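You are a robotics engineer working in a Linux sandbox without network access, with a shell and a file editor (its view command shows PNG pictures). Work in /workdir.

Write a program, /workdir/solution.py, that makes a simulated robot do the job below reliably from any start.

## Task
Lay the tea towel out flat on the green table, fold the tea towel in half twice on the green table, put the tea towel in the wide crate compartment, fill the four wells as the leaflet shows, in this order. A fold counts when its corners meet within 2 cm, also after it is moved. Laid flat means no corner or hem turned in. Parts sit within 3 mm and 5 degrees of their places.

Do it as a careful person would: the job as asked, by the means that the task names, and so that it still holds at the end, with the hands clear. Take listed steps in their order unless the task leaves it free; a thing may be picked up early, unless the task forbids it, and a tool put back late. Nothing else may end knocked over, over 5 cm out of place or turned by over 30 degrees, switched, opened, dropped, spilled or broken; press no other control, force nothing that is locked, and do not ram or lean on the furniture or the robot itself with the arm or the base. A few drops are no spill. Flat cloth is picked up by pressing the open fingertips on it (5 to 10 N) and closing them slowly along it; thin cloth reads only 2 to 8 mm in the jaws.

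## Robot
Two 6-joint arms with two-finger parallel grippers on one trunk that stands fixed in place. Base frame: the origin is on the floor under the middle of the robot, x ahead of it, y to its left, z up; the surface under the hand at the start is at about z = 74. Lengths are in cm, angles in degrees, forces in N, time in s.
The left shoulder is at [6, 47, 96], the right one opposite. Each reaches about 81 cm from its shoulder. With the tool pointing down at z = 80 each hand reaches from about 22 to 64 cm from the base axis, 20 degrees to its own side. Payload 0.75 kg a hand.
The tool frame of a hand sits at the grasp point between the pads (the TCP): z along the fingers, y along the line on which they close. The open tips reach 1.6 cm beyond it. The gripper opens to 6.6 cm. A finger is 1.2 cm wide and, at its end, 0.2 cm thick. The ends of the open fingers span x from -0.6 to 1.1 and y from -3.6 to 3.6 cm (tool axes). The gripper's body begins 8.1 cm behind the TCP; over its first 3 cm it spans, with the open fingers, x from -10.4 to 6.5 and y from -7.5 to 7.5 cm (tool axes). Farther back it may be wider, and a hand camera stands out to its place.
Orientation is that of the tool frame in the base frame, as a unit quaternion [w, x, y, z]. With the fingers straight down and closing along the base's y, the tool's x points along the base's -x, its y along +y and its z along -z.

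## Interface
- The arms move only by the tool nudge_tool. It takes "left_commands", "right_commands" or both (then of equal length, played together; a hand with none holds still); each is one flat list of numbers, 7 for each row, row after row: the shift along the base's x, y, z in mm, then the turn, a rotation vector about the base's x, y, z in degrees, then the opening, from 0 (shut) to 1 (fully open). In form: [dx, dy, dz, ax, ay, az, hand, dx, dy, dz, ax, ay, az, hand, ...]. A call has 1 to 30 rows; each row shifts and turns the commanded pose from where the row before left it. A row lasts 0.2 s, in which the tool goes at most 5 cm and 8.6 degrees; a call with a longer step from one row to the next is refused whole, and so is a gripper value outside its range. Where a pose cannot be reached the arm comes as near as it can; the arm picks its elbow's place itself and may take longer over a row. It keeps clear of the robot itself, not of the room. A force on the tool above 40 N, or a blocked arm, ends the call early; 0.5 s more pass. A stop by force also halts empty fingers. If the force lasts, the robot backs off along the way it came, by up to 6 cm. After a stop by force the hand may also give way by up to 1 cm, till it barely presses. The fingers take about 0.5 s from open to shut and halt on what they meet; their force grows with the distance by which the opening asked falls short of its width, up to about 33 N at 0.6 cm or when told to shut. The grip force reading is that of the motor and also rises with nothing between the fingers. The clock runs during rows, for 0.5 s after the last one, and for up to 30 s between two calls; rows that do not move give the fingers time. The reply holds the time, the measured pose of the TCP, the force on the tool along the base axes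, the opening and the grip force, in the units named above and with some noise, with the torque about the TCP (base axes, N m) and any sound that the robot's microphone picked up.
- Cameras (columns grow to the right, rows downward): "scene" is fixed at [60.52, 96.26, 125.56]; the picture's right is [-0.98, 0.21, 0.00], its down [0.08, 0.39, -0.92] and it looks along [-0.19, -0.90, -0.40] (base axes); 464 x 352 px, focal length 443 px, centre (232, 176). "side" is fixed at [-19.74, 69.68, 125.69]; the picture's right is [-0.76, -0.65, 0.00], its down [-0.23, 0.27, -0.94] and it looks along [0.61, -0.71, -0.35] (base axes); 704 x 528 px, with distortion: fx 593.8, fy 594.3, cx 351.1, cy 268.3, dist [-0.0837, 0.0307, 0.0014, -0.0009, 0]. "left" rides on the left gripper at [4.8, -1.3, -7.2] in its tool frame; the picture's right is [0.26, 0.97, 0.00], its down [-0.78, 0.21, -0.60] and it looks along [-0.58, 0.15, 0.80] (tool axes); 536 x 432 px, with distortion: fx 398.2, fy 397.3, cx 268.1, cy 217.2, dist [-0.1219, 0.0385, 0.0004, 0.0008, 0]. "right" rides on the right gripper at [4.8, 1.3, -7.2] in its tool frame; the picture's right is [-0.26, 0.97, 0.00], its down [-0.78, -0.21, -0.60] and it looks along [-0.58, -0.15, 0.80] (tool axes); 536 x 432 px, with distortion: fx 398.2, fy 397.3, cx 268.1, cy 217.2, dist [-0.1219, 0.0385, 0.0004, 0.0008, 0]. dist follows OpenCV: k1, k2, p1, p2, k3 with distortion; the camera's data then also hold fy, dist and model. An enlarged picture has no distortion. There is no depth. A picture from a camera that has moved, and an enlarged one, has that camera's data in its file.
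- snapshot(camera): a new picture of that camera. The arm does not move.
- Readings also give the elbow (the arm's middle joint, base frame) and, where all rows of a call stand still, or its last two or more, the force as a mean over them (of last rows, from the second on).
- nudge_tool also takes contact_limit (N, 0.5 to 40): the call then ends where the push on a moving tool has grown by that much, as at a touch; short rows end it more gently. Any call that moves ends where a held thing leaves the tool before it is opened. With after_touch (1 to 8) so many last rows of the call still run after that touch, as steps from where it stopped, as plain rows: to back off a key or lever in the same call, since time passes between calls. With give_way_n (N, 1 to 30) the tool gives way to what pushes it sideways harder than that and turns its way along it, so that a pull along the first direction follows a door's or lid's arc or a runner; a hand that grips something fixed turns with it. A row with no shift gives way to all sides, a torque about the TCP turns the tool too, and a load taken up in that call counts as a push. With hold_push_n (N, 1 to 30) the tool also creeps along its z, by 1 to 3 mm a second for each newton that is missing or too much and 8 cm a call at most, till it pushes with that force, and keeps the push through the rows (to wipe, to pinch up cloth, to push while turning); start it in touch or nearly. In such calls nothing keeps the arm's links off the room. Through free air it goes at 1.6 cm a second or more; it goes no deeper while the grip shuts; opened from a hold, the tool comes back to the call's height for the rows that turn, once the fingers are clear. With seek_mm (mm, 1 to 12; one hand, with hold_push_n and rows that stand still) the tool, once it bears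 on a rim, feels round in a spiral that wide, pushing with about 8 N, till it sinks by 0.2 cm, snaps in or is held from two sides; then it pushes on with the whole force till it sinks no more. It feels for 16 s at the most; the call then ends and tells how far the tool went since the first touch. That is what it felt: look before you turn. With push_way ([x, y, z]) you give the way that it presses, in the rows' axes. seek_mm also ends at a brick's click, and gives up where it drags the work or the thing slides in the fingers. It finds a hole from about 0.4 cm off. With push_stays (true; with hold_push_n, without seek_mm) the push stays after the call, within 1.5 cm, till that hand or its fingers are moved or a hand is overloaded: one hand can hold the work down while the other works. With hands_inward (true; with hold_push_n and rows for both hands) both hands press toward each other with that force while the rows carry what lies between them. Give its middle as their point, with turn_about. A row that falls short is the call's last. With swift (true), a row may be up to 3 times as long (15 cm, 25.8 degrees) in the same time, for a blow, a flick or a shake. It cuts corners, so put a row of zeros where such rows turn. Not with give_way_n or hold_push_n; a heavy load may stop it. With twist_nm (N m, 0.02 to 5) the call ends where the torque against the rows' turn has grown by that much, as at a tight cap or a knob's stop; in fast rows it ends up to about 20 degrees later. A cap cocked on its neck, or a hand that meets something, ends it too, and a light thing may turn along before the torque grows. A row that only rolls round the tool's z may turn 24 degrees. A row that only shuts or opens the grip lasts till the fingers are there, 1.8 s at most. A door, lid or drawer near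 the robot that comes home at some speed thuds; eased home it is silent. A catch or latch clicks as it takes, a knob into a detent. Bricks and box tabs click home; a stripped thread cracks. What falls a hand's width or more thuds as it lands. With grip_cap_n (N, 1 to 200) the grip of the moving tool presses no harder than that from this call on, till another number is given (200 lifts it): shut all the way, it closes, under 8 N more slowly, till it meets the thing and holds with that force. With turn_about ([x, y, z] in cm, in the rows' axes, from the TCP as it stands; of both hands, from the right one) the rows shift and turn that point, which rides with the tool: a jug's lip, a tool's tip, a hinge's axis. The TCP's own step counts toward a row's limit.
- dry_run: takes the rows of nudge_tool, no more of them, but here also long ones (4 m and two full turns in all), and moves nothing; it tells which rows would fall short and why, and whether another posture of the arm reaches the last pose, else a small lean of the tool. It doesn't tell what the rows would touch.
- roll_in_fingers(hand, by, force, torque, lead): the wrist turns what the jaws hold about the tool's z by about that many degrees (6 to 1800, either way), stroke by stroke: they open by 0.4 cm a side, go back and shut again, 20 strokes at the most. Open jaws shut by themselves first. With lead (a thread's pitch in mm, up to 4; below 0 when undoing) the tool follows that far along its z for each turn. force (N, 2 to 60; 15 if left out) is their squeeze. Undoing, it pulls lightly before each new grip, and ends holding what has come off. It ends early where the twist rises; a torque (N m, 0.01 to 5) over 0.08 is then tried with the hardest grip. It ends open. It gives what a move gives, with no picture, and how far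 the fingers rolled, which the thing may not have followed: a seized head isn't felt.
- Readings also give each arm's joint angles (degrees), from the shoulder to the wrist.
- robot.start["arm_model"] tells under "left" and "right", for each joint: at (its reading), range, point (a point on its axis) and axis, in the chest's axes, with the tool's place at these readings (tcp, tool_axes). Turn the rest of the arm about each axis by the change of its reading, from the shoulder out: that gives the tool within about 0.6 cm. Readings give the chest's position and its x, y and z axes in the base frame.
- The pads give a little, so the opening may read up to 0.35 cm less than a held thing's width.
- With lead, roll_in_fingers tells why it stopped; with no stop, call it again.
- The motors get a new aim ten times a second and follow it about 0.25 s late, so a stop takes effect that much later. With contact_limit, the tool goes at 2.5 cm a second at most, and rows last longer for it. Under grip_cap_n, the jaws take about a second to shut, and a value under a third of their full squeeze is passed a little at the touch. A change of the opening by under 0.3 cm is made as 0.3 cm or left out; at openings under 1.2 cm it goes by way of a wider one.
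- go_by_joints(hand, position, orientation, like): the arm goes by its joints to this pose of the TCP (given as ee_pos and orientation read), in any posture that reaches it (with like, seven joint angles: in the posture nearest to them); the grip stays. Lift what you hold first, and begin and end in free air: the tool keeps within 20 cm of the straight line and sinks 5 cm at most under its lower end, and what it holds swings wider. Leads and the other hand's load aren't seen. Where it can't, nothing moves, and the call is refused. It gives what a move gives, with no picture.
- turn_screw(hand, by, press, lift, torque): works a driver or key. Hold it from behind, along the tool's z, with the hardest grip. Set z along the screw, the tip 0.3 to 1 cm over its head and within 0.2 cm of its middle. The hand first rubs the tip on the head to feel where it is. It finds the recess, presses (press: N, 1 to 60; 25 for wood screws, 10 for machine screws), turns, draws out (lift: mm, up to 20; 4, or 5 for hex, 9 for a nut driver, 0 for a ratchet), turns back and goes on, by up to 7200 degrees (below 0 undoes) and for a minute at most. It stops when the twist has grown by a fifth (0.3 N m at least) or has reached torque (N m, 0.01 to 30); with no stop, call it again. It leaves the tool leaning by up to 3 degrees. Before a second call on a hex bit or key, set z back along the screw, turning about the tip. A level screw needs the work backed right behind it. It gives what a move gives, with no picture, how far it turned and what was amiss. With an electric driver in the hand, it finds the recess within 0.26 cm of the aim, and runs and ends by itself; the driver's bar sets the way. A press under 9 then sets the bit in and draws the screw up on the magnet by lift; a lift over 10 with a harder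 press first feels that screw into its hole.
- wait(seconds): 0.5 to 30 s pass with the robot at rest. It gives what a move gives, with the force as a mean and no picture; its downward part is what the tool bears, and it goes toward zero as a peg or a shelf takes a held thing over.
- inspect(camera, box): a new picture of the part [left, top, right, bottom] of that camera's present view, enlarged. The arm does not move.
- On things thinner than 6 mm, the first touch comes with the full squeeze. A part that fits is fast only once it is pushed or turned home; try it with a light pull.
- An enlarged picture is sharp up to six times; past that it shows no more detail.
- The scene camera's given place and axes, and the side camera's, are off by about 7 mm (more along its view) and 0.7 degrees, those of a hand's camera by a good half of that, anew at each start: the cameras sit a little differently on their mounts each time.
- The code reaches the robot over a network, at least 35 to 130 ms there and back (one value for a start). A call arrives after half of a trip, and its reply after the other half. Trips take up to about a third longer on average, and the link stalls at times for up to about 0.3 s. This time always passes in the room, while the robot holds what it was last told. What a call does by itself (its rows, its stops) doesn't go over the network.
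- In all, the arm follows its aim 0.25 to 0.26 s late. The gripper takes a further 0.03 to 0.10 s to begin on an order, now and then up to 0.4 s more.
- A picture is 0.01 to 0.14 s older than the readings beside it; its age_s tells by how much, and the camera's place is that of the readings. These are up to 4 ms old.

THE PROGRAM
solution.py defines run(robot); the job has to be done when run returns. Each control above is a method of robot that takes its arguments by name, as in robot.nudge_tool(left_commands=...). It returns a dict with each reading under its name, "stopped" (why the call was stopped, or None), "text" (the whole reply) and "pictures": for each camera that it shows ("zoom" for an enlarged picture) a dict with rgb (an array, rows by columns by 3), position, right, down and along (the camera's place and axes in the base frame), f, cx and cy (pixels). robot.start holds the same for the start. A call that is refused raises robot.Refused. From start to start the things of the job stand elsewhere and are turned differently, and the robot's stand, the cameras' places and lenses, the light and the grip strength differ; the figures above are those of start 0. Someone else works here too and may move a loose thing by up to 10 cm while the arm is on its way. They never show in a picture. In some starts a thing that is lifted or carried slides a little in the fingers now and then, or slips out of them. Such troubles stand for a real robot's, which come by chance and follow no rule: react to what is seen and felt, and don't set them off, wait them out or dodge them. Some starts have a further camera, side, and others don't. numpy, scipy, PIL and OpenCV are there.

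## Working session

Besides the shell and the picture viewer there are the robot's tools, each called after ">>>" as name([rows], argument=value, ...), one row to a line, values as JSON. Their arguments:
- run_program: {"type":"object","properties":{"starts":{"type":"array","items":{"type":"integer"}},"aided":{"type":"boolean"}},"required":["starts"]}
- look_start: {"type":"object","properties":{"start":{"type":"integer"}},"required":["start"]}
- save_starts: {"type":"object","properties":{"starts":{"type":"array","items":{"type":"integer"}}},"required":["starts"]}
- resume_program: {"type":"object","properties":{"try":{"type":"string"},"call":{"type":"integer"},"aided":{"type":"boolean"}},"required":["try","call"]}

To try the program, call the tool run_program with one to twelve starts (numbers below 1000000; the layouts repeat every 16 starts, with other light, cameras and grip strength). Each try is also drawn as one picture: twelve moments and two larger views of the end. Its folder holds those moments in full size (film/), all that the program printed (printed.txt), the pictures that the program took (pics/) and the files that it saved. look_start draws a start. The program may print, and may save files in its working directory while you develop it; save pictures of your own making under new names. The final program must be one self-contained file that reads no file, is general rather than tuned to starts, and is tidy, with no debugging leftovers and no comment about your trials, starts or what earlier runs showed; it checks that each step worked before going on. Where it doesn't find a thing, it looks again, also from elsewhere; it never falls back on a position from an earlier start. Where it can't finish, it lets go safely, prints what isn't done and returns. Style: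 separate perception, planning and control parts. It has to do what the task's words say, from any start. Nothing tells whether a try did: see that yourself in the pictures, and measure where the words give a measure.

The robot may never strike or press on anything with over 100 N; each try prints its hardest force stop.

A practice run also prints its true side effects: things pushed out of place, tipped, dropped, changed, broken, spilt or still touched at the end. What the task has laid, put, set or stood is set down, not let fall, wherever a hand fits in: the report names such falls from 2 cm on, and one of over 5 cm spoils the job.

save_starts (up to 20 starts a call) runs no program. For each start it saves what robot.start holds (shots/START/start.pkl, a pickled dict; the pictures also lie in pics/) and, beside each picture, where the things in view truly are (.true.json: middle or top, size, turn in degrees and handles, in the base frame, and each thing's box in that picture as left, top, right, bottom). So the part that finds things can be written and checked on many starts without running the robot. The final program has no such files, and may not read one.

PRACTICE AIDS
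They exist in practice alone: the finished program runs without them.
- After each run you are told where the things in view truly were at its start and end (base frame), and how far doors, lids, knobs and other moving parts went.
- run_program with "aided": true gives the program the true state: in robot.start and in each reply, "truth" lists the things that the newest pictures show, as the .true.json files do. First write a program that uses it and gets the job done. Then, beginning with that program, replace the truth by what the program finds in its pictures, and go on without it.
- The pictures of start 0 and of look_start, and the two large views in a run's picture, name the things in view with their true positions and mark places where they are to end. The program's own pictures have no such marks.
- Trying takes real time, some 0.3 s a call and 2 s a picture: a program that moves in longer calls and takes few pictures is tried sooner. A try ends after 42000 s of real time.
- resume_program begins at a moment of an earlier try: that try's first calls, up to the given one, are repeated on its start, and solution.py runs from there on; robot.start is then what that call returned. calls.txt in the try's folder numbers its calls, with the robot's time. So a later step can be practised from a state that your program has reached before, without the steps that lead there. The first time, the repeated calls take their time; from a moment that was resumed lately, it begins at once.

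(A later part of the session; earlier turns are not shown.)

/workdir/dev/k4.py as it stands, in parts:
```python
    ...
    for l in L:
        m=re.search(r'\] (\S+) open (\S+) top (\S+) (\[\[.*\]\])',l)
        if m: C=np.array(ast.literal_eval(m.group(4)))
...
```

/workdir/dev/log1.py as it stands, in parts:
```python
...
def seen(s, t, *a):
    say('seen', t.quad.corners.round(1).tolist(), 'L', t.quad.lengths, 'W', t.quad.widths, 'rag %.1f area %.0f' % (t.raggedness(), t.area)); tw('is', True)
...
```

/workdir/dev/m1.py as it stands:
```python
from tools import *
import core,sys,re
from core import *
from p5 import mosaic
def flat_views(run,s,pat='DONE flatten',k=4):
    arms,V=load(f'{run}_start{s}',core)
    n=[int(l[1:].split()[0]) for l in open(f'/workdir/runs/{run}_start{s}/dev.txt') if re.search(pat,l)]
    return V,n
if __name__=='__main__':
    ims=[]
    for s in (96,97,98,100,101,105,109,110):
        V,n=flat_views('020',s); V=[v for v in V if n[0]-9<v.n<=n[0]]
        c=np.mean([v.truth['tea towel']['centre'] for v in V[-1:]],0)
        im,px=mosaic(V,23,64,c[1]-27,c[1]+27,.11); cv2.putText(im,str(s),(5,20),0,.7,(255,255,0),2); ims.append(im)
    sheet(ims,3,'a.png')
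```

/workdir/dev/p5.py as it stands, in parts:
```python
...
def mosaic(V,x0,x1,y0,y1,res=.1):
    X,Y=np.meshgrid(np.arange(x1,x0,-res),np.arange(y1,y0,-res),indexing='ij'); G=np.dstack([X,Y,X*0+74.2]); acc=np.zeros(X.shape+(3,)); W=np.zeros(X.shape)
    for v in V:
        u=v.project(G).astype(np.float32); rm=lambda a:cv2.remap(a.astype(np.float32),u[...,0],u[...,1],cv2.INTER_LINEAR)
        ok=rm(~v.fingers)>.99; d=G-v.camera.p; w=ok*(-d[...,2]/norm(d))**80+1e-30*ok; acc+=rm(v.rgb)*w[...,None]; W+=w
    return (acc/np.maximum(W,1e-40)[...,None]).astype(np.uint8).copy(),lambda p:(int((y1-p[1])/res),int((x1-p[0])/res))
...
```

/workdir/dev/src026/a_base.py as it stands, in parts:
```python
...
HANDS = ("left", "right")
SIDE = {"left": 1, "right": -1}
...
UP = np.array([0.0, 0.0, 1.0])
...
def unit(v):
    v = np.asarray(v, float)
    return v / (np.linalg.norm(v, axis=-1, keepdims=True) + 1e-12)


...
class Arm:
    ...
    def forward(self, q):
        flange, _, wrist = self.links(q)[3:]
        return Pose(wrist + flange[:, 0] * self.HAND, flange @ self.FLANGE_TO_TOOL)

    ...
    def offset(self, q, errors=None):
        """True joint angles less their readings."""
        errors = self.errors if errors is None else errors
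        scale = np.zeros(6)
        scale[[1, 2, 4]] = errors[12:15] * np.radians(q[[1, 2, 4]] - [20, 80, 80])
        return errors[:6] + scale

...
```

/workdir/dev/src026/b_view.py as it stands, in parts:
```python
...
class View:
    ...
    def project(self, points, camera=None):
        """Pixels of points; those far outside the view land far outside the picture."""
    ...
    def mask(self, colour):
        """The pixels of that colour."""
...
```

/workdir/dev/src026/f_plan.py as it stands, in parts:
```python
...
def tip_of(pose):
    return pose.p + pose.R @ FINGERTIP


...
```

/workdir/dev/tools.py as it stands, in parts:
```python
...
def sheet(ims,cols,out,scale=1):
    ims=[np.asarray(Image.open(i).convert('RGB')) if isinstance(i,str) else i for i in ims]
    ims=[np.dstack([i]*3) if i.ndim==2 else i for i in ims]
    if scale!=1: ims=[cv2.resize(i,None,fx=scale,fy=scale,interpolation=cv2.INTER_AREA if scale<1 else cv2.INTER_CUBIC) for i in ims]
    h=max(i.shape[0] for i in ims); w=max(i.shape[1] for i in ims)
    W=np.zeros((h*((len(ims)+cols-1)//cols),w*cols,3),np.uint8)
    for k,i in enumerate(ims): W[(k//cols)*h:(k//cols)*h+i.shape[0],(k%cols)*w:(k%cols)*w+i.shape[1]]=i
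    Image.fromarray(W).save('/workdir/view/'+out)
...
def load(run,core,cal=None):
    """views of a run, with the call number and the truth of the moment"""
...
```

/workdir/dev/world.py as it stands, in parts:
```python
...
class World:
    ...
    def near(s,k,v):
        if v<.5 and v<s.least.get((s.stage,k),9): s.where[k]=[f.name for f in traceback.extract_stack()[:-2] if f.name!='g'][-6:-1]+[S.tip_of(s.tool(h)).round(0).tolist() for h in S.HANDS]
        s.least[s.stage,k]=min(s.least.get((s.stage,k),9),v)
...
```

```bash
cd /workdir/dev; cat > r1.py <<'E'
"""every 'seen' with the truth that follows; classified by the size"""
import sys,re,ast,glob,numpy as np,pickle
np.set_printoptions(precision=1,suppress=True,linewidth=200)
rows=[]
for d in sorted(glob.glob('/workdir/runs/02[0-9]_start*')+glob.glob('/workdir/runs/03[0-9]_start*')):
    try: L=open(d+'/dev.txt').read().splitlines()
    except OSError: continue
    stage=''
    for i,l in enumerate(L):
        if 'STAGE' in l: stage=l.split()[4]
        m=re.search(r'seen (\[\[.*\]\]) L \[(.*?)\] W \[(.*?)\] rag (\S+) area (\S+)',l)
        t=m and i+1<len(L) and re.search(r'\] is open (\S+) top (\S+) (\[\[.*\]\])',L[i+1])
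        if t: rows.append(dict(run=d.split('/')[-1],n=int(l[1:].split()[0]),stage=stage,Q=np.array(ast.literal_eval(m.group(1))),L=np.array(m.group(2).split(),float),W=np.array(m.group(3).split(),float),rag=float(m.group(4)),area=float(m.group(5)),open=float(t.group(1)),top=float(t.group(2)),C=np.array(ast.literal_eval(t.group(3)))))
pickle.dump(rows,open('/tmp/seen.pkl','wb'))
n=np.linalg.norm
if 'flat' in sys.argv:
    for r in sorted((r for r in rows if r['open']>.93),key=lambda r:r['rag']):
        C=r['C']; S=n(C-np.roll(C,-1,0),axis=1); D=[n(C[0]-C[2]),n(C[1]-C[3])]
        print(r['run'],r['n'],'rag',r['rag'],'mis %.1f'%max(abs(r['L']-45.2).max(),abs(r['W']-31.2).max()),'area',r['area'],'| open',r['open'],'top',r['top'],'sides',S,'z',C[:,2]-74)
if 'strip' in sys.argv:
    out=[]
    for r in rows:
        if r['stage']=='fold_lengthwise' and abs(r['W']-16).max()<3.5 and r['L'].min()>40:
            C=r['C']; P=sorted([(C[0],C[1]),(C[3],C[2])],key=lambda p:p[0][1]); d=[(a-b if a[2]>b[2] else b-a) for a,b in P]
            out.append((max(n(x) for x in d),r['run'],r['n'],'L far,near',r['L'],'W r,l',r['W'],'rag',r['rag'],'top-bottom r',d[0],'l',d[1]))
    for o in sorted(out,key=lambda o:o[0]): print('%.1f'%o[0],*o[1:])
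E
python3 r1.py flat | cut -c1-150; python3 r1.py strip
```

```text
025_start137 200 rag 0.3 mis 0.6 area 1451.0 | open 1.0 top 74.8 sides [31.7 45.6 31.3 45.2] z [0.1 0.1 0.3 0.6]
026_start144 237 rag 0.3 mis 0.5 area 1452.0 | open 1.0 top 74.6 sides [31.1 45.1 31.3 45.9] z [0.1 0.1 0.1 0.1]
026_start153 329 rag 0.3 mis 0.7 area 1450.0 | open 1.0 top 74.6 sides [31.5 45.5 31.3 45.8] z [0.1 0.3 0.2 0.1]
024_start115 205 rag 0.4 mis 0.6 area 1448.0 | open 1.0 top 74.7 sides [31.5 45.  31.5 45.8] z [0.1 0.1 0.1 0.1]
026_start144 335 rag 0.4 mis 0.7 area 1449.0 | open 1.0 top 74.6 sides [31.1 45.2 31.2 45.9] z [0.3 0.1 0.1 0.1]
026_start145 547 rag 0.4 mis 1.0 area 1454.0 | open 1.0 top 75.2 sides [31.2 45.6 30.7 44.9] z [0.9 0.2 0.4 1.1]
026_start146 373 rag 0.4 mis 0.6 area 1446.0 | open 1.0 top 74.7 sides [30.9 45.1 31.3 45.8] z [0.1 0.1 0.1 0.1]
026_start153 184 rag 0.4 mis 0.8 area 1445.0 | open 1.0 top 74.8 sides [31.2 45.2 31.1 45.7] z [0.1 0.1 0.1 0.1]
024_start120 148 rag 0.5 mis 0.6 area 1430.0 | open 1.0 top 74.8 sides [31.  45.2 31.7 44.7] z [0.1 0.1 0.2 0.1]
025_start128 162 rag 0.5 mis 0.5 area 1448.0 | open 1.0 top 74.7 sides [31.6 45.6 30.8 45.3] z [0.1 0.1 0.1 0.1]
025_start130 162 rag 0.5 mis 0.4 area 1420.0 | open 0.98 top 75.1 sides [31.2 44.8 30.9 45.1] z [0.1 0.2 0.4 0.1]
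025_start135 191 rag 0.5 mis 0.5 area 1435.0 | open 1.0 top 74.8 sides [31.2 44.8 31.4 45.8] z [0.1 0.1 0.4 0.1]
026_start145 151 rag 0.5 mis 0.5 area 1446.0 | open 1.0 top 74.8 sides [31.4 45.4 31.1 45.2] z [0.1 0.1 0.1 0.3]
026_start145 258 rag 0.5 mis 0.5 area 1423.0 | open 0.98 top 75.5 sides [30.5 45.3 30.7 45.2] z [1.5 0.7 0.1 0.1]
026_start146 270 rag 0.5 mis 0.6 area 1452.0 | open 1.0 top 74.7 sides [31.1 45.3 31.3 45.3] z [0.1 0.1 0.1 0.1]
026_start147 261 rag 0.5 mis 0.5 area 1438.0 | open 1.0 top 74.9 sides [31.5 45.6 30.9 44.8] z [0.1 0.1 0.3 0.9]
026_start147 355 rag 0.5 mis 0.9 area 1441.0 | open 0.99 top 75.3 sides [31.  45.9 31.2 44.2] z [0.1 0.1 0.3 1.3]
026_start150 233 rag 0.5 mis 0.3 area 1422.0 | open 0.99 top 75.6 sides [31.  44.2 30.4 45.5] z [0.5 1.6 0.2 0.1]
026_start153 428 rag 0.5 mis 0.6 area 1451.0 | open 1.0 top 74.5 sides [31.4 45.6 31.5 45.4] z [0.1 0.5 0.1 0.1]
026_start158 228 rag 0.5 mis 0.3 area 1418.0 | open 0.99 top 75.0 sides [31.6 45.4 31.  44.8] z [0.1 0.1 0.1 0.1]
020_start97 151 rag 0.6 mis 0.5 area 1433.0 | open 0.99 top 76.0 sides [29.6 44.3 31.3 45. ] z [1.8 2.  0.9 0.5]
025_start139 239 rag 0.6 mis 0.4 area 1422.0 | open 1.0 top 74.9 sides [30.8 45.  31.3 45.1] z [0.2 0.1 0.8 0.1]
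025_start142 221 rag 0.6 mis 2.9 area 1353.0 | open 0.94 top 76.2 sides [31.3 44.7 28.4 45. ] z [0.1 0.1 0.1 1. ]
026_start145 399 rag 0.6 mis 1.0 area 1423.0 | open 0.99 top 75.0 sides [30.1 44.7 31.1 45.5] z [0.9 0.1 0.6 0.1]
020_start100 164 rag 0.7 mis 0.9 area 1422.0 | open 0.99 top 75.6 sides [31.1 43.5 30.5 44.7] z [0.1 0.1 0.5 0.4]
024_start115 170 rag 0.7 mis 1.8 area 1393.0 | open 0.96 top 75.4 sides [30.1 45.1 29.9 45.3] z [0.1 0.1 0.1 0.1]
024_start116 183 rag 0.7 mis 0.5 area 1445.0 | open 1.0 top 75.0 sides [31.5 45.7 31.2 45. ] z [0.1 0.1 0.1 1. ]
024_start124 195 rag 0.7 mis 0.8 area 1418.0 | open 0.98 top 75.0 sides [30.9 44.5 31.1 45.4] z [0.1 0.1 0.2 0.3]
025_start131 138 rag 0.7 mis 2.1 area 1374.0 | open 0.96 top 76.3 sides [29.3 44.9 31.1 44.9] z [0.1 0.1 0.1 0.1]
026_start147 168 rag 0.7 mis 0.9 area 1407.0 | open 0.97 top 75.2 sides [30.2 44.3 29.9 45.3] z [0.1 0.1 0.5 1.2]
026_start151 228 rag 0.7 mis 0.5 area 1419.0 | open 0.99 top 74.9 sides [30.9 45.5 31.1 45.1] z [0.1 0.1 0.1 0.1]
020_start105 200 rag 0.8 mis 1.3 area 1402.0 | open 0.97 top 75.4 sides [30.1 43.7 30.6 45. ] z [0.1 0.1 1.2 0.1]
020_start110 163 rag 0.8 mis 1.1 area 1413.0 | open 0.97 top 75.4 sides [30.7 43.4 31.  45.1] z [0.3 0.5 0.1 1.3]
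026_start151 155 rag 0.8 mis 1.8 area 1396.0 | open 0.98 top 75.3 sides [31.3 44.6 28.2 45.4] z [0.1 0.1 0.1 0.3]
026_start154 283 rag 0.8 mis 0.9 area 1433.0 | open 0.98 top 75.1 sides [30.2 45.6 31.5 45.1] z [0.1 0.1 0.1 0.4]
020_start97 127 rag 0.9 mis 3.1 area 1373.0 | open 0.96 top 76.4 sides [30.9 40.5 30.1 45. ] z [0.1 0.1 0.1 2. ]
020_start98 177 rag 0.9 mis 1.3 area 1412.0 | open 0.97 top 75.6 sides [30.7 44.4 30.9 42.4] z [0.1 0.1 0.1 0.1]
024_start113 208 rag 0.9 mis 2.3 area 1365.0 | open 0.95 top 75.8 sides [28.9 44.4 31.3 45.2] z [0.1 0.1 0.1 0.1]
026_start153 148 rag 0.9 mis 1.9 area 1419.0 | open 0.98 top 75.5 sides [31.5 44.8 28.2 45.3] z [0.1 0.1 0.1 0.3]
020_start109 201 rag 1.0 mis 0.7 area 1405.0 | open 0.98 top 75.1 sides [30.8 42.9 30.8 45.2] z [0.1 0.1 0.1 0.2]
020_start96 157 rag 1.0 mis 1.2 area 1402.0 | open 0.98 top 75.2 sides [30.5 43.8 30.6 45.4] z [0.1 0.2 0.1 1.1]
026_start144 139 rag 1.0 mis 0.4 area 1403.0 | open 0.97 top 74.8 sides [31.1 44.4 31.1 45.3] z [0.4 0.1 0.3 0.2]
026_start150 331 rag 1.0 mis 0.7 area 1410.0 | open 0.97 top 75.3 sides [29.3 43.6 30.9 44.9] z [0.1 1.3 0.1 0.2]
026_start146 174 rag 1.1 mis 1.3 area 1423.0 | open 0.99 top 77.0 sides [29.3 43.7 30.9 45.8] z [0.1 3.  0.2 0.1]
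026_start149 170 rag 1.2 mis 1.7 area 1416.0 | open 0.99 top 75.5 sides [31.2 44.  30.  45.7] z [0.1 0.1 1.4 0.1]
026_start154 140 rag 1.2 mis 3.4 area 1398.0 | open 0.96 top 76.0 sides [31.3 44.  27.1 45.4] z [0.1 0.1 0.1 0.2]
026_start157 270 rag 1.2 mis 2.8 area 1371.0 | open 0.95 top 75.8 sides [27.2 43.8 30.6 45.4] z [0.1 1.2 0.1 0.1]
025_start128 127 rag 1.3 mis 5.4 area 1339.0 | open 0.94 top 76.5 sides [25.9 45.3 31.5 45.5] z [0.1 0.1 0.1 0.1]
025_start129 235 rag 1.3 mis 1.6 area 1406.0 | open 0.98 top 76.0 sides [30.6 44.1 28.3 44.8] z [0.1 0.2 0.2 0.3]
026_start157 232 rag 1.3 mis 3.9 area 1351.0 | open 0.94 top 75.9 sides [25.5 44.1 31.  45.2] z [0.1 1.2 0.1 0.1]
020_start101 112 rag 1.4 mis 1.5 area 1380.0 | open 0.95 top 75.8 sides [30.7 43.5 30.2 45.3] z [0.1 0.1 0.2 0.3]
026_start151 291 rag 1.4 mis 1.5 area 1411.0 | open 0.97 top 75.0 sides [28.9 43.2 31.2 45.6] z [0.1 0.1 0.1 0.2]
025_start129 211 rag 1.5 mis 2.9 area 1369.0 | open 0.95 top 75.8 sides [31.5 45.2 25.5 44.8] z [0.1 0.2 0.3 0.3]
026_start151 392 rag 1.5 mis 2.1 area 1380.0 | open 0.97 top 75.7 sides [27.2 42.9 29.6 45.5] z [0.1 0.1 0.4 0.1]
025_start133 167 rag 1.6 mis 2.7 area 1365.0 | open 0.95 top 77.0 sides [28.6 45.1 31.  44.8] z [0.1 0.4 0.1 1.7]
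026_start145 511 rag 1.6 mis 2.0 area 1435.0 | open 0.98 top 76.5 sides [31.2 45.5 28.6 44.9] z [0.9 0.2 0.3 0.1]
026_start147 227 rag 1.6 mis 1.1 area 1425.0 | open 0.97 top 75.4 sides [31.6 45.2 29.2 45.2] z [0.1 0.1 0.8 0.9]
026_start151 428 rag 1.7 mis 1.8 area 1406.0 | open 0.98 top 75.7 sides [27.2 42.7 31.2 45.7] z [0.1 0.1 0.3 0.3]
026_start153 391 rag 1.7 mis 3.7 area 1373.0 | open 0.95 top 76.0 sides [24.9 44.4 31.4 45. ] z [0.1 0.7 0.1 0.1]
026_start154 382 rag 1.9 mis 1.2 area 1446.0 | open 0.99 top 75.5 sides [29.2 42.1 31.5 45.9] z [0.1 0.1 0.1 0.6]
026_start157 195 rag 1.9 mis 4.0 area 1371.0 | open 0.96 top 76.0 sides [27.7 41.6 30.7 45.6] z [0.1 1.1 0.1 0.1]
025_start131 304 rag 2.2 mis 3.1 area 1416.0 | open 0.98 top 75.8 sides [26.7 44.4 30.8 44.4] z [0.2 0.1 0.1 0.1]
025_start133 243 rag 2.2 mis 3.8 area 1382.0 | open 0.95 top 76.8 sides [27.3 45.4 30.  44.6] z [0.1 0.5 0.1 1.7]
026_start154 247 rag 2.2 mis 0.7 area 1373.0 | open 0.94 top 75.6 sides [31.3 45.  30.8 43.6] z [0.1 0.1 0.1 0.1]
024_start113 250 rag 2.3 mis 0.6 area 1380.0 | open 0.95 top 75.9 sides [30.4 45.3 31.4 44.8] z [0.1 0.1 0.1 0.1]
024_start114 174 rag 2.4 mis 1.5 area 1397.0 | open 0.97 top 76.0 sides [30.4 41.9 27.8 42.8] z [0.1 2.  0.4 0.1]
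024_start122 187 rag 2.4 mis 3.1 area 1363.0 | open 0.94 top 75.7 sides [24.6 41.4 31.6 45.4] z [0.1 0.3 0.1 0.2]
024_start122 221 rag 2.4 mis 1.0 area 1451.0 | open 1.0 top 74.7 sides [28.1 42.1 31.5 45.7] z [0.1 0.2 0.1 0.2]
020_start102 163 rag 2.5 mis 4.1 area 1356.0 | open 0.94 top 76.6 sides [27.9 35.8 29.4 42. ] z [0.1 0.2 0.1 0.1]
025_start131 178 rag 2.5 mis 0.4 area 1437.0 | open 0.99 top 74.8 sides [28.4 42.1 31.  45. ] z [0.1 0.3 0.1 0.1]
025_start131 220 rag 2.5 mis 0.4 area 1446.0 | open 0.99 top 75.0 sides [28.4 42.2 30.7 44.9] z [0.1 0.3 0.1 0.1]
025_start133 125 rag 2.8 mis 4.4 area 1368.0 | open 0.95 top 76.2 sides [31.3 45.3 26.1 43.8] z [0.1 0.2 0.1 1.7]
026_start145 472 rag 3.4 mis 4.5 area 1410.0 | open 0.97 top 75.8 sides [31.2 44.8 24.7 43.2] z [0.9 0.3 0.8 0.1]
025_start129 166 rag 3.6 mis 5.7 area 1388.0 | open 0.96 top 75.9 sides [31.4 45.2 24.9 40.8] z [0.1 0.1 0.4 0.1]
025_start132 144 rag 4.8 mis 0.9 area 1364.0 | open 0.94 top 75.9 sides [31.5 44.9 27.1 42.1] z [0.1 0.1 0.6 1.2]
025_start139 194 rag 5.1 mis 0.9 area 1389.0 | open 0.97 top 75.5 sides [30.2 44.3 24.8 39.4] z [0.2 0.1 1.5 0.6]
025_start132 180 rag 5.5 mis 1.3 area 1394.0 | open 0.97 top 76.3 sides [29.8 45.5 27.4 42.4] z [0.1 0.1 0.4 1.4]
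0.4 025_start128 184 L far,near [45.6 45.7] W r,l [15.4 16.3] rag 0.4 top-bottom r [0.4 0.  0.2] l [-0.3  0.   0.1]
0.8 026_start146 399 L far,near [45.8 46. ] W r,l [15.3 16.1] rag 0.8 top-bottom r [0.6 0.5 0.2] l [-0.5  0.   0.2]
0.9 026_start144 261 L far,near [45.6 45.9] W r,l [15.8 16.3] rag 0.5 top-bottom r [-0.3  0.8  0.2] l [-0.4  0.1  0. ]
0.9 026_start144 359 L far,near [45.2 46.2] W r,l [16.1 16.2] rag 0.9 top-bottom r [-0.8  0.4  0. ] l [-0.3  0.3  0. ]
0.9 026_start144 165 L far,near [45.3 45.6] W r,l [15.7 16.3] rag 0.5 top-bottom r [-0.2  0.9  0.2] l [-0.8  0.3  0.3]
1.2 024_start120 167 L far,near [45.1 46.1] W r,l [15.9 15.6] rag 0.8 top-bottom r [ 1.1 -0.4  0.1] l [-1.1 -0.5  0.1]
1.2 026_start153 453 L far,near [45.8 45.9] W r,l [16.2 16.4] rag 0.5 top-bottom r [-1.   0.1  0.5] l [-1.2  0.2  0. ]
1.3 025_start137 220 L far,near [45.8 46.1] W r,l [15.8 16. ] rag 0.7 top-bottom r [1.3 0.3 0.2] l [1.2 0.4 0.3]
1.4 025_start130 184 L far,near [45.4 46.3] W r,l [16.3 15.9] rag 0.9 top-bottom r [-1.1  0.9  0.1] l [-0.6 -1.   0.3]
1.5 024_start116 204 L far,near [45.5 46.4] W r,l [15.2 16. ] rag 1.0 top-bottom r [-0.4  1.1  0.9] l [-0.4  0.4  0.2]
1.5 020_start101 134 L far,near [44.  46.3] W r,l [16. 16.] rag 1.7 top-bottom r [-0.4  0.6  0. ] l [-1.4  0.5  0. ]
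1.5 024_start115 225 L far,near [45.  46.2] W r,l [16. 16.] rag 0.8 top-bottom r [ 1.3 -0.8  0.1] l [-1.4 -0.4  0.1]
1.6 026_start145 573 L far,near [45.7 46.8] W r,l [15.4 15.7] rag 1.0 top-bottom r [1.1 1.  0.6] l [0.6 0.9 0.3]
1.6 026_start147 285 L far,near [45. 47.] W r,l [16.4 15.7] rag 1.1 top-bottom r [-0.5  1.   0.1] l [1.1 1.1 0.5]
1.7 026_start147 193 L far,near [45.3 45.6] W r,l [15.6 16.3] rag 0.9 top-bottom r [1.  1.3 0.3] l [-0.9 -0.1  0.4]
1.8 020_start97 172 L far,near [45.2 45.9] W r,l [15.7 15.8] rag 1.1 top-bottom r [-0.8 -0.3  1.6] l [-1.1  0.   0.3]
1.9 026_start154 309 L far,near [45.6 47.1] W r,l [16.1 15.6] rag 1.2 top-bottom r [-0.4  1.2  0. ] l [1.5 1.1 0.1]
2.0 026_start153 217 L far,near [44.6 46.7] W r,l [15.7 15.6] rag 1.2 top-bottom r [ 1.8 -0.7  0.1] l [1.8 0.9 0.1]
2.1 025_start135 213 L far,near [45.3 46.5] W r,l [15.5 15.9] rag 0.9 top-bottom r [0.7 1.4 0.2] l [1.9 0.7 0.5]
2.2 020_start96 178 L far,near [44.8 46.2] W r,l [16.2 15.9] rag 1.4 top-bottom r [-0.1  1.1  0. ] l [-0.2  1.8  1.3]
2.6 020_start100 186 L far,near [44.5 46. ] W r,l [15.7 16.1] rag 1.1 top-bottom r [-0.6  1.2  0.1] l [-2.   1.7  0. ]
2.7 020_start98 197 L far,near [44.8 45.5] W r,l [16.1 14.7] rag 0.9 top-bottom r [-0.2  0.9  0. ] l [ 0.6 -2.6  0.2]
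2.7 026_start150 357 L far,near [44.3 47.6] W r,l [15.9 15.5] rag 2.7 top-bottom r [-1.2  0.9  0.5] l [-1.7 -2.1  0. ]
2.8 025_start139 261 L far,near [45.1 45.3] W r,l [16.2 16.3] rag 1.0 top-bottom r [ 2.8 -0.2  0. ] l [-1.5 -1.   0.6]
2.8 026_start151 254 L far,near [44.6 46.8] W r,l [15.9 16.9] rag 1.2 top-bottom r [1.5 1.2 0.3] l [2.6 1.  0.4]
3.0 026_start150 257 L far,near [45. 46.] W r,l [15.1 16. ] rag 0.7 top-bottom r [ 0.7 -0.3  0. ] l [-2.   2.2  0.3]
3.0 026_start145 434 L far,near [45.5 46. ] W r,l [17.2 16.4] rag 0.9 top-bottom r [ 3.  -0.1  0.1] l [-0.8 -0.7  0.4]
3.1 026_start158 254 L far,near [45.2 47. ] W r,l [16.1 17.3] rag 1.5 top-bottom r [1.3 1.3 0.3] l [2.9 1.2 0.1]
3.2 026_start153 353 L far,near [45.3 46.5] W r,l [16.  16.1] rag 1.2 top-bottom r [-0.4  1.2  0.6] l [3.  1.1 0. ]
3.3 026_start146 200 L far,near [45.4 46.2] W r,l [15.5 16.2] rag 1.3 top-bottom r [0.7 1.7 2.8] l [-0.3  0.2  0.2]
3.4 024_start124 215 L far,near [44.3 45.7] W r,l [17.3 15.9] rag 1.6 top-bottom r [ 3.3 -0.7  0.4] l [1.  0.9 0. ]
3.5 026_start145 284 L far,near [45.3 47.5] W r,l [16.3 17.2] rag 1.7 top-bottom r [-1.3  1.6  0. ] l [3.1 1.6 0.1]
3.5 020_start109 223 L far,near [44.8 45.2] W r,l [17.3 15.7] rag 2.0 top-bottom r [3.4 1.  0.2] l [-1.4  0.6  0.5]
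3.6 026_start151 317 L far,near [44.8 47.6] W r,l [15.8 17.4] rag 2.0 top-bottom r [0.1 2.1 0.2] l [3.2 1.6 0.3]
4.1 026_start145 176 L far,near [45.2 45.8] W r,l [16.5 17.3] rag 1.7 top-bottom r [-1.3  1.3  0.1] l [3.9 1.3 0.2]
4.6 026_start147 377 L far,near [45.4 45.9] W r,l [16.  15.9] rag 0.7 top-bottom r [ 1.5 -0.1  0.1] l [-3.8  2.6  0. ]
4.8 026_start146 303 L far,near [45.1 45.4] W r,l [15.9 15.9] rag 0.9 top-bottom r [ 2.6 -0.2  0.1] l [-4.7  0.9  0. ]
5.5 020_start110 183 L far,near [44.6 46.1] W r,l [16.  15.2] rag 1.2 top-bottom r [0.  0.9 0.4] l [-4.1  3.6  0.1]
5.7 026_start145 220 L far,near [45.7 45.2] W r,l [14.9 17.8] rag 2.9 top-bottom r [ 5.5 -1.5  0.1] l [3.5 2.4 0.3]
18.2 026_start153 253 L far,near [43.4 44.9] W r,l [15.2 15.9] rag 2.8 top-bottom r [-15.6  -9.4   0.2] l [-6.4 -1.5  0. ]
```

```bash
cd /workdir/dev; grep -n "def mosaic" -A12 p5.py; cat > r2.py <<'E'
"""r2.py run:call ... : mosaics of the strip with true corners"""
from m1 import *
import pickle
rows=pickle.load(open('/tmp/seen.pkl','rb')); ims=[]
for a in sys.argv[1:]:
    run,n=a.split(':'); run=run.replace('_','_start'); n=int(n); arms,V=load(run,core); W=[v for v in V if n-3<v.n<=n]
    r=[r for r in rows if r['run']==run and r['n']==n][0]; c=r['Q'].mean(0)
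    im,px=mosaic(W,c[0]-11,c[0]+10,c[1]-26,c[1]+26,.075); cv2.putText(im,a,(5,20),0,.6,(255,255,0),2); ims.append(im)
sheet(ims,2,'a.png')
E
python3 r2.py 025_128:184 026_144:261 026_153:453 025_137:220 026_147:377 026_146:303 026_150:257 025_139:261 026_153:353 020_98:197
```

```text
5:def mosaic(V,x0,x1,y0,y1,res=.1):
6-    X,Y=np.meshgrid(np.arange(x1,x0,-res),np.arange(y1,y0,-res),indexing='ij'); G=np.dstack([X,Y,X*0+74.2]); acc=np.zeros(X.shape+(3,)); W=np.zeros(X.shape)
7-    for v in V:
8-        u=v.project(G).astype(np.float32); rm=lambda a:cv2.remap(a.astype(np.float32),u[...,0],u[...,1],cv2.INTER_LINEAR)
9-        ok=rm(~v.fingers)>.99; d=G-v.camera.p; w=ok*(-d[...,2]/norm(d))**80+1e-30*ok; acc+=rm(v.rgb)*w[...,None]; W+=w
10-    return (acc/np.maximum(W,1e-40)[...,None]).astype(np.uint8).copy(),lambda p:(int((y1-p[1])/res),int((x1-p[0])/res))
11-if __name__=='__main__':
12-  for s in [0,1,2,3,4,5,8,9,12,13,14,15]:
13-    arms,V=load(f'005_start{s}',core); V=V[:20]; T=truth(s); c=np.array(T['tea towel']['centre']); c0=T['green table']['top']
14-    top=TopView(V,(15,-90),(92,62),.3); ne=find_near_edge(top)
15-    B=[Block((c0[0]-12.95,c0[1]-30),0,CRATE_SIZE/2,77.6)]+[Block(T[n]['centre'],T[n]['yaw'],np.array(T[n]['size'])/2+.5,80) for n in N]
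16-    V=sorted(V,key=lambda v:norm(v.camera.p[:2]-c[:2]))[:4]; t0=time.time()
17-    t=Towel(V,(ne+.7,-45),(80,c0[1]+58),B); H=sorted(t.hems(),key=lambda h:-h[0]); h=H[0][1]; C=np.array(T['tea towel']['own_corners'])[:,:2]
```

View /workdir/view/a.png

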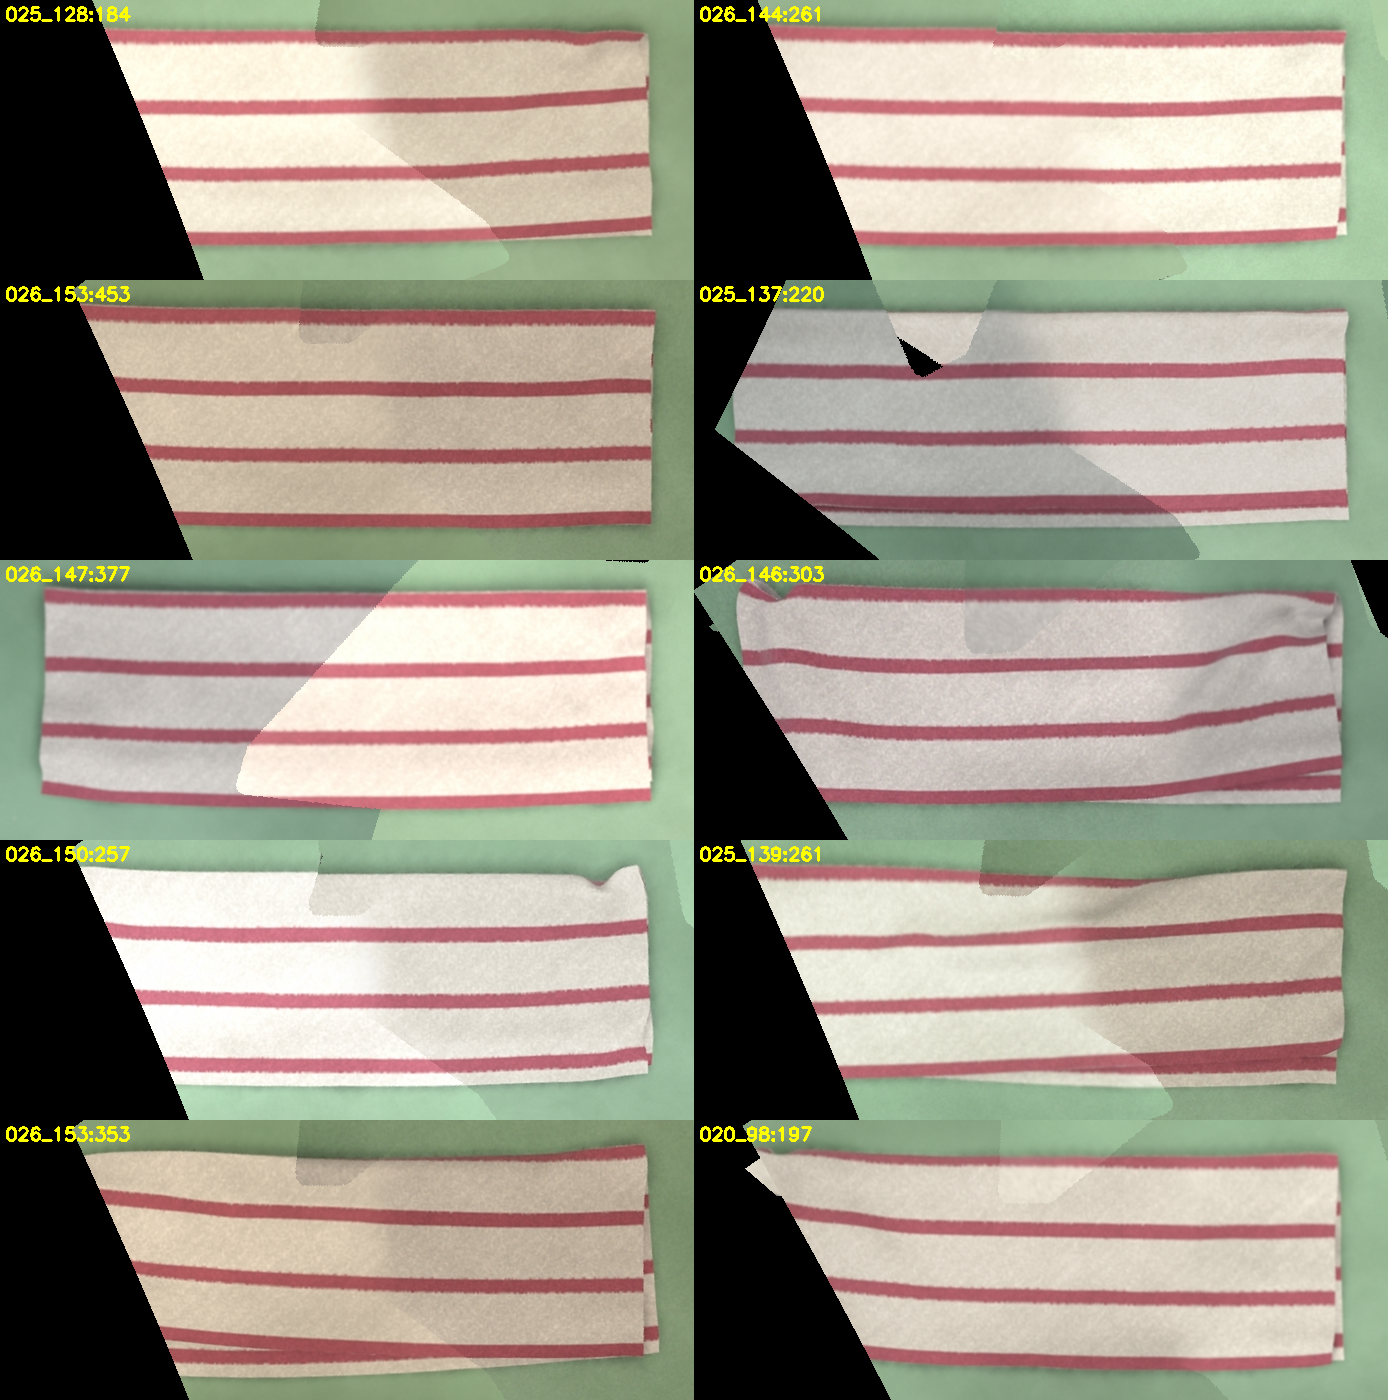

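```bash
cd /workdir/dev; cat > r3.py <<'E'
"""r3.py RUN starts: hand pictures after the crease pinch, with the hung dz"""
from m1 import *
import ast
run=sys.argv[1]; ims=[]
for s in sys.argv[2:]:
    arms,V=load(f'{run}_start{s}',core); on=False
    for l in open(f'/workdir/runs/{run}_start{s}/dev.txt'):
        m=re.search(r'\] (\S+) open (\S+) top (\S+) (\[\[.*\]\])',l); n=int(l[1:].split()[0]) if l[0]=='[' else 0
        if m: C=np.array(ast.literal_eval(m.group(4)))
        if 'CYCLE' in l: on=True; flat=C
        if on and m and m.group(1)=='pinched': W=[v for v in V if n-3<=v.n<=n]
        if on and m and m.group(1)=='hung':
            on=False; near=np.argsort(flat[:,0])[:2]
            for v,side in zip(W,(1,-1)):
                a=near[np.argmax(flat[near,1]*side)]; b={0:1,1:0,2:3,3:2}[a]; im=v.rgb.copy()
                cv2.putText(im,'%s %s dz %.1f z %.1f'%(s,v.arm.hand[0],C[a,2]-C[b,2],C[b,2]-74),(5,35),0,1.1,(0,0,255),3); ims.append(im)
sheet(ims[:24],6,'a.png',.5)
E
python3 r3.py 026 144 145 153 151
```

```text
(no output)
```

View /workdir/view/a.png

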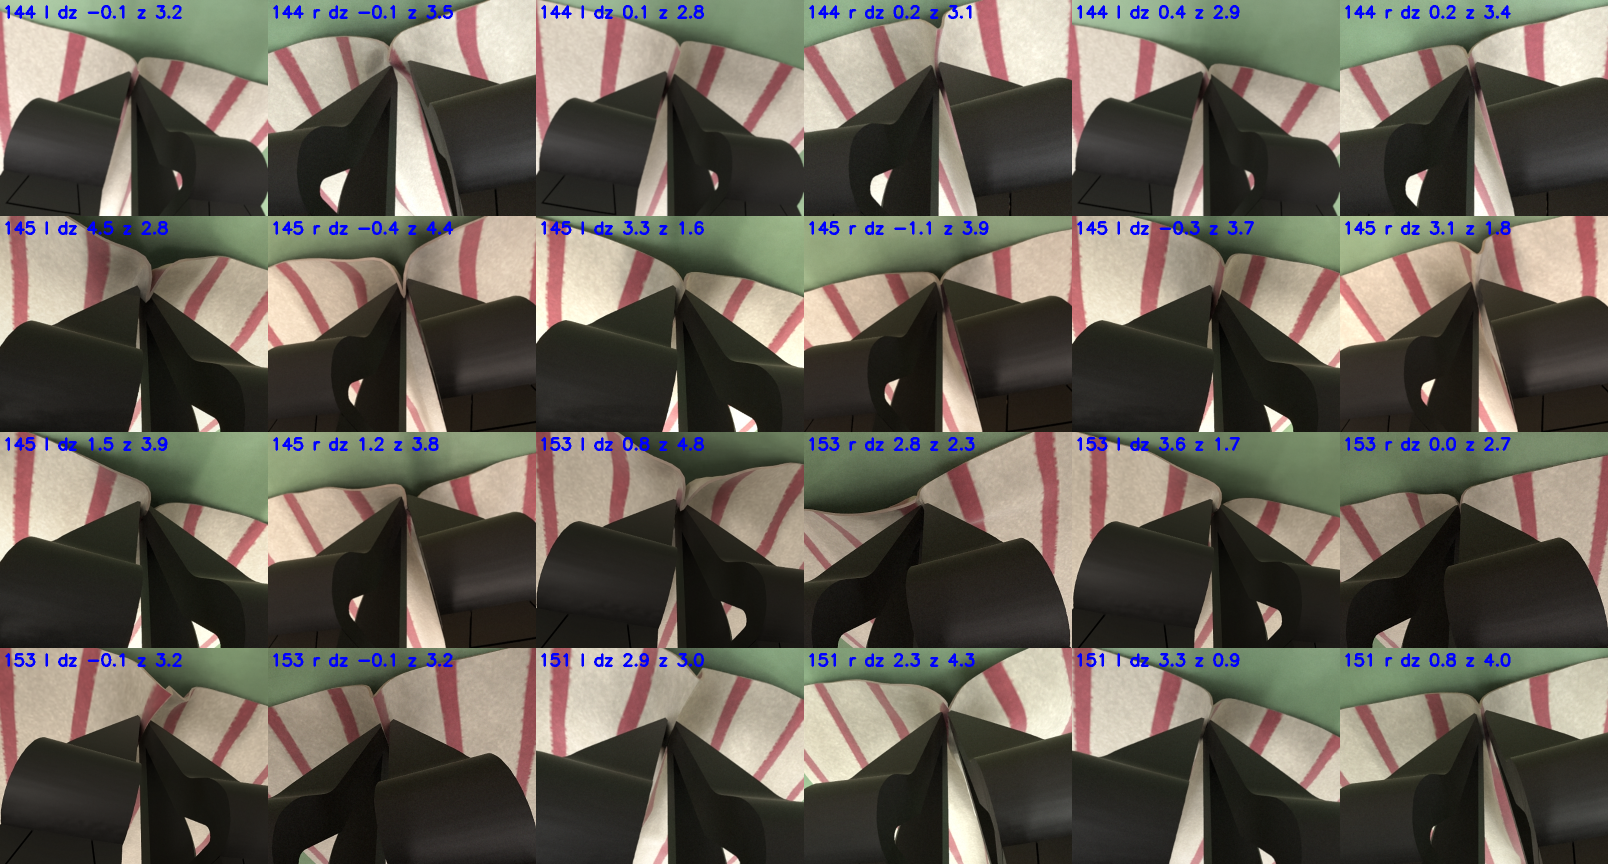

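```bash
cd /workdir/dev; cat > r4.py <<'E'
"""stripe offset under the pressed fingers against the hung dz"""
from m1 import *
import ast
run=sys.argv[1]; ims=[]; out=[]
for s in sys.argv[2:]:
    arms,V=load(f'{run}_start{s}',core); on=False
    for l in open(f'/workdir/runs/{run}_start{s}/dev.txt'):
        m=re.search(r'\] (\S+) open (\S+) top (\S+) (\[\[.*\]\])',l); n=int(l[1:].split()[0]) if l[0]=='[' else 0
        if m: C=np.array(ast.literal_eval(m.group(4)))
        if 'CYCLE' in l: on=True; flat=C; n0=n; cyc=l.split('] ')[1].split()
        if on and m and m.group(1)=='pinched': W={v.arm.hand:v for v in V if n0<v.n<=n and v.opening>2}; tries={h:sum(1 for v in V if n0<v.n<=n and v.opening>2 and v.arm.hand==h) for h in HANDS}
        if on and m and m.group(1)=='hung':
            on=False; near=np.argsort(flat[:,0])[:2]
            for h,v in W.items():
                a=near[np.argmax(flat[near,1]*SIDE[h])]; b={0:1,1:0,2:3,3:2}[a]; dz=C[a,2]-C[b,2]
                T=v.arm.forward(v.q+v.arm.offset(v.q)); tip=tip_of(T); u=unit(T.R[:,1]*[1,1,0]); u=u*np.sign(u[0]); w=np.cross(UP,u)
                A,B=np.meshgrid(np.arange(-7,7,.04),np.arange(-3,3,.04)); G=tip+A[...,None]*u+B[...,None]*w
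                uv=v.project(G).astype(np.float32); red=cv2.remap(v.mask('red').astype(np.float32),uv[...,0],uv[...,1],1); im=cv2.remap(v.rgb,uv[...,0],uv[...,1],1)
                sel=(abs(A)<2.2)&(abs(B)<1.2)&(red>.5); off=np.median(A[sel]) if sel.sum()>30 else np.nan
                mid=off+(.7 if a in(1,2) else -.7)
                out.append((mid,s,h[0],'w',cyc[3],'i',cyc[5],'tries',tries[h],'dz %.1f'%dz,'tilt %.1f'%(np.degrees(T.R[2,1])*np.sign(T.R[0,1])),'pitch %.0f'%np.degrees(T.R[2,0])))
                cv2.putText(im,'%s %s %.2f dz %.1f'%(s,h[0],mid,dz),(5,18),0,.6,(0,0,255),2); ims.append(im)
for o in sorted(out,key=lambda o:np.nan_to_num(o[0],nan=9)): print('mid-line ahead of tips %.2f'%o[0],*o[1:])
sheet(ims[:20],4,'a.png')
E
python3 r4.py 026 144 145 146 147 150 151 153 154 158
```

```text
mid-line ahead of tips 0.02 150 r w 3.4 i 1.4 tries 1 dz 0.2 tilt 0.1 pitch -0
mid-line ahead of tips 0.06 150 r w 4.2 i 2.6 tries 1 dz -0.2 tilt 0.2 pitch -1
mid-line ahead of tips 0.10 144 l w 3.4 i 1.4 tries 1 dz -0.1 tilt 0.8 pitch -0
mid-line ahead of tips 0.22 151 r w 5.2 i 1.4 tries 1 dz 0.8 tilt -0.4 pitch 1
mid-line ahead of tips 0.26 145 l w 3.4 i 2.6 tries 2 dz -0.3 tilt -0.0 pitch 1
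mid-line ahead of tips 0.30 147 l w 3.4 i 2.6 tries 1 dz -0.2 tilt -0.2 pitch -0
mid-line ahead of tips 0.38 154 r w 4.2 i 1.4 tries 1 dz -0.1 tilt -0.2 pitch 0
mid-line ahead of tips 0.38 150 l w 4.2 i 2.6 tries 1 dz 2.2 tilt 0.0 pitch -0
mid-line ahead of tips 0.46 150 l w 3.4 i 1.4 tries 1 dz -0.8 tilt 0.0 pitch 0
mid-line ahead of tips 0.54 146 l w 5.2 i 1.4 tries 1 dz 0.4 tilt 0.2 pitch -0
mid-line ahead of tips 0.58 146 r w 5.2 i 1.4 tries 1 dz 0.5 tilt -0.1 pitch 0
mid-line ahead of tips 0.62 144 l w 4.2 i 2.6 tries 1 dz 0.1 tilt 0.6 pitch -0
mid-line ahead of tips 0.66 144 r w 3.4 i 1.4 tries 1 dz -0.1 tilt 0.3 pitch -0
mid-line ahead of tips 0.66 144 r w 4.2 i 2.6 tries 1 dz 0.2 tilt 0.2 pitch -0
mid-line ahead of tips 0.66 146 l w 4.2 i 1.4 tries 1 dz 0.2 tilt 0.4 pitch -0
mid-line ahead of tips 0.66 153 l w 5.2 i 2.6 tries 1 dz -0.1 tilt 0.5 pitch -0
mid-line ahead of tips 0.70 145 r w 4.2 i 2.6 tries 1 dz -0.4 tilt 0.1 pitch -0
mid-line ahead of tips 0.70 145 r w 5.2 i 1.4 tries 1 dz -1.1 tilt 0.4 pitch -0
mid-line ahead of tips 0.74 154 l w 4.2 i 1.4 tries 1 dz 1.5 tilt 0.1 pitch 0
mid-line ahead of tips 0.78 147 r w 4.2 i 1.4 tries 1 dz 0.0 tilt 0.2 pitch 0
mid-line ahead of tips 0.78 153 l w 3.4 i 2.6 tries 1 dz 0.8 tilt -0.1 pitch 0
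mid-line ahead of tips 0.82 144 r w 5.2 i 1.4 tries 1 dz 0.2 tilt 0.0 pitch -0
mid-line ahead of tips 0.82 147 l w 5.2 i 2.6 tries 1 dz 0.0 tilt 0.1 pitch 0
mid-line ahead of tips 0.82 153 l w 4.2 i 1.4 tries 1 dz 3.6 tilt -0.3 pitch -0
mid-line ahead of tips 0.86 145 r w 4.2 i 1.4 tries 1 dz 1.2 tilt -0.1 pitch -0
mid-line ahead of tips 0.86 146 r w 3.4 i 2.6 tries 2 dz 1.7 tilt 0.1 pitch -0
mid-line ahead of tips 0.86 147 l w 4.2 i 1.4 tries 1 dz 2.0 tilt -0.0 pitch 0
mid-line ahead of tips 0.86 147 r w 5.2 i 2.6 tries 1 dz -0.6 tilt -0.1 pitch -0
mid-line ahead of tips 0.86 158 r w 5.2 i 1.4 tries 1 dz 1.5 tilt -0.2 pitch -0
mid-line ahead of tips 0.90 145 l w 5.2 i 1.4 tries 1 dz 3.3 tilt 0.0 pitch 0
mid-line ahead of tips 0.90 147 r w 3.4 i 2.6 tries 1 dz 1.0 tilt 0.3 pitch -0
mid-line ahead of tips 0.90 151 r w 4.2 i 2.6 tries 1 dz 2.3 tilt -0.1 pitch 0
mid-line ahead of tips 0.90 158 l w 5.2 i 1.4 tries 1 dz 3.0 tilt 0.0 pitch 0
mid-line ahead of tips 0.94 144 l w 5.2 i 1.4 tries 1 dz 0.4 tilt 0.1 pitch 0
mid-line ahead of tips 0.94 145 l w 4.2 i 1.4 tries 1 dz 1.5 tilt -0.3 pitch 0
mid-line ahead of tips 0.94 153 r w 4.2 i 1.4 tries 1 dz 0.0 tilt 0.1 pitch -0
mid-line ahead of tips 1.02 145 l w 4.2 i 2.6 tries 1 dz 4.5 tilt -0.0 pitch 0
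mid-line ahead of tips 1.06 151 l w 4.2 i 2.6 tries 1 dz 2.9 tilt 0.1 pitch 0
mid-line ahead of tips 1.10 153 r w 5.2 i 2.6 tries 1 dz -0.1 tilt 0.1 pitch 0
mid-line ahead of tips 1.18 146 l w 3.4 i 2.6 tries 1 dz 0.5 tilt -0.4 pitch 0
mid-line ahead of tips 1.22 146 r w 4.2 i 1.4 tries 1 dz 1.6 tilt -0.0 pitch -0
mid-line ahead of tips 1.22 151 l w 5.2 i 1.4 tries 1 dz 3.3 tilt -0.2 pitch 0
mid-line ahead of tips 1.70 145 r w 3.4 i 2.6 tries 2 dz 3.1 tilt 0.1 pitch -0
mid-line ahead of tips 2.10 153 r w 3.4 i 2.6 tries 2 dz 2.8 tilt 0.3 pitch 0
```

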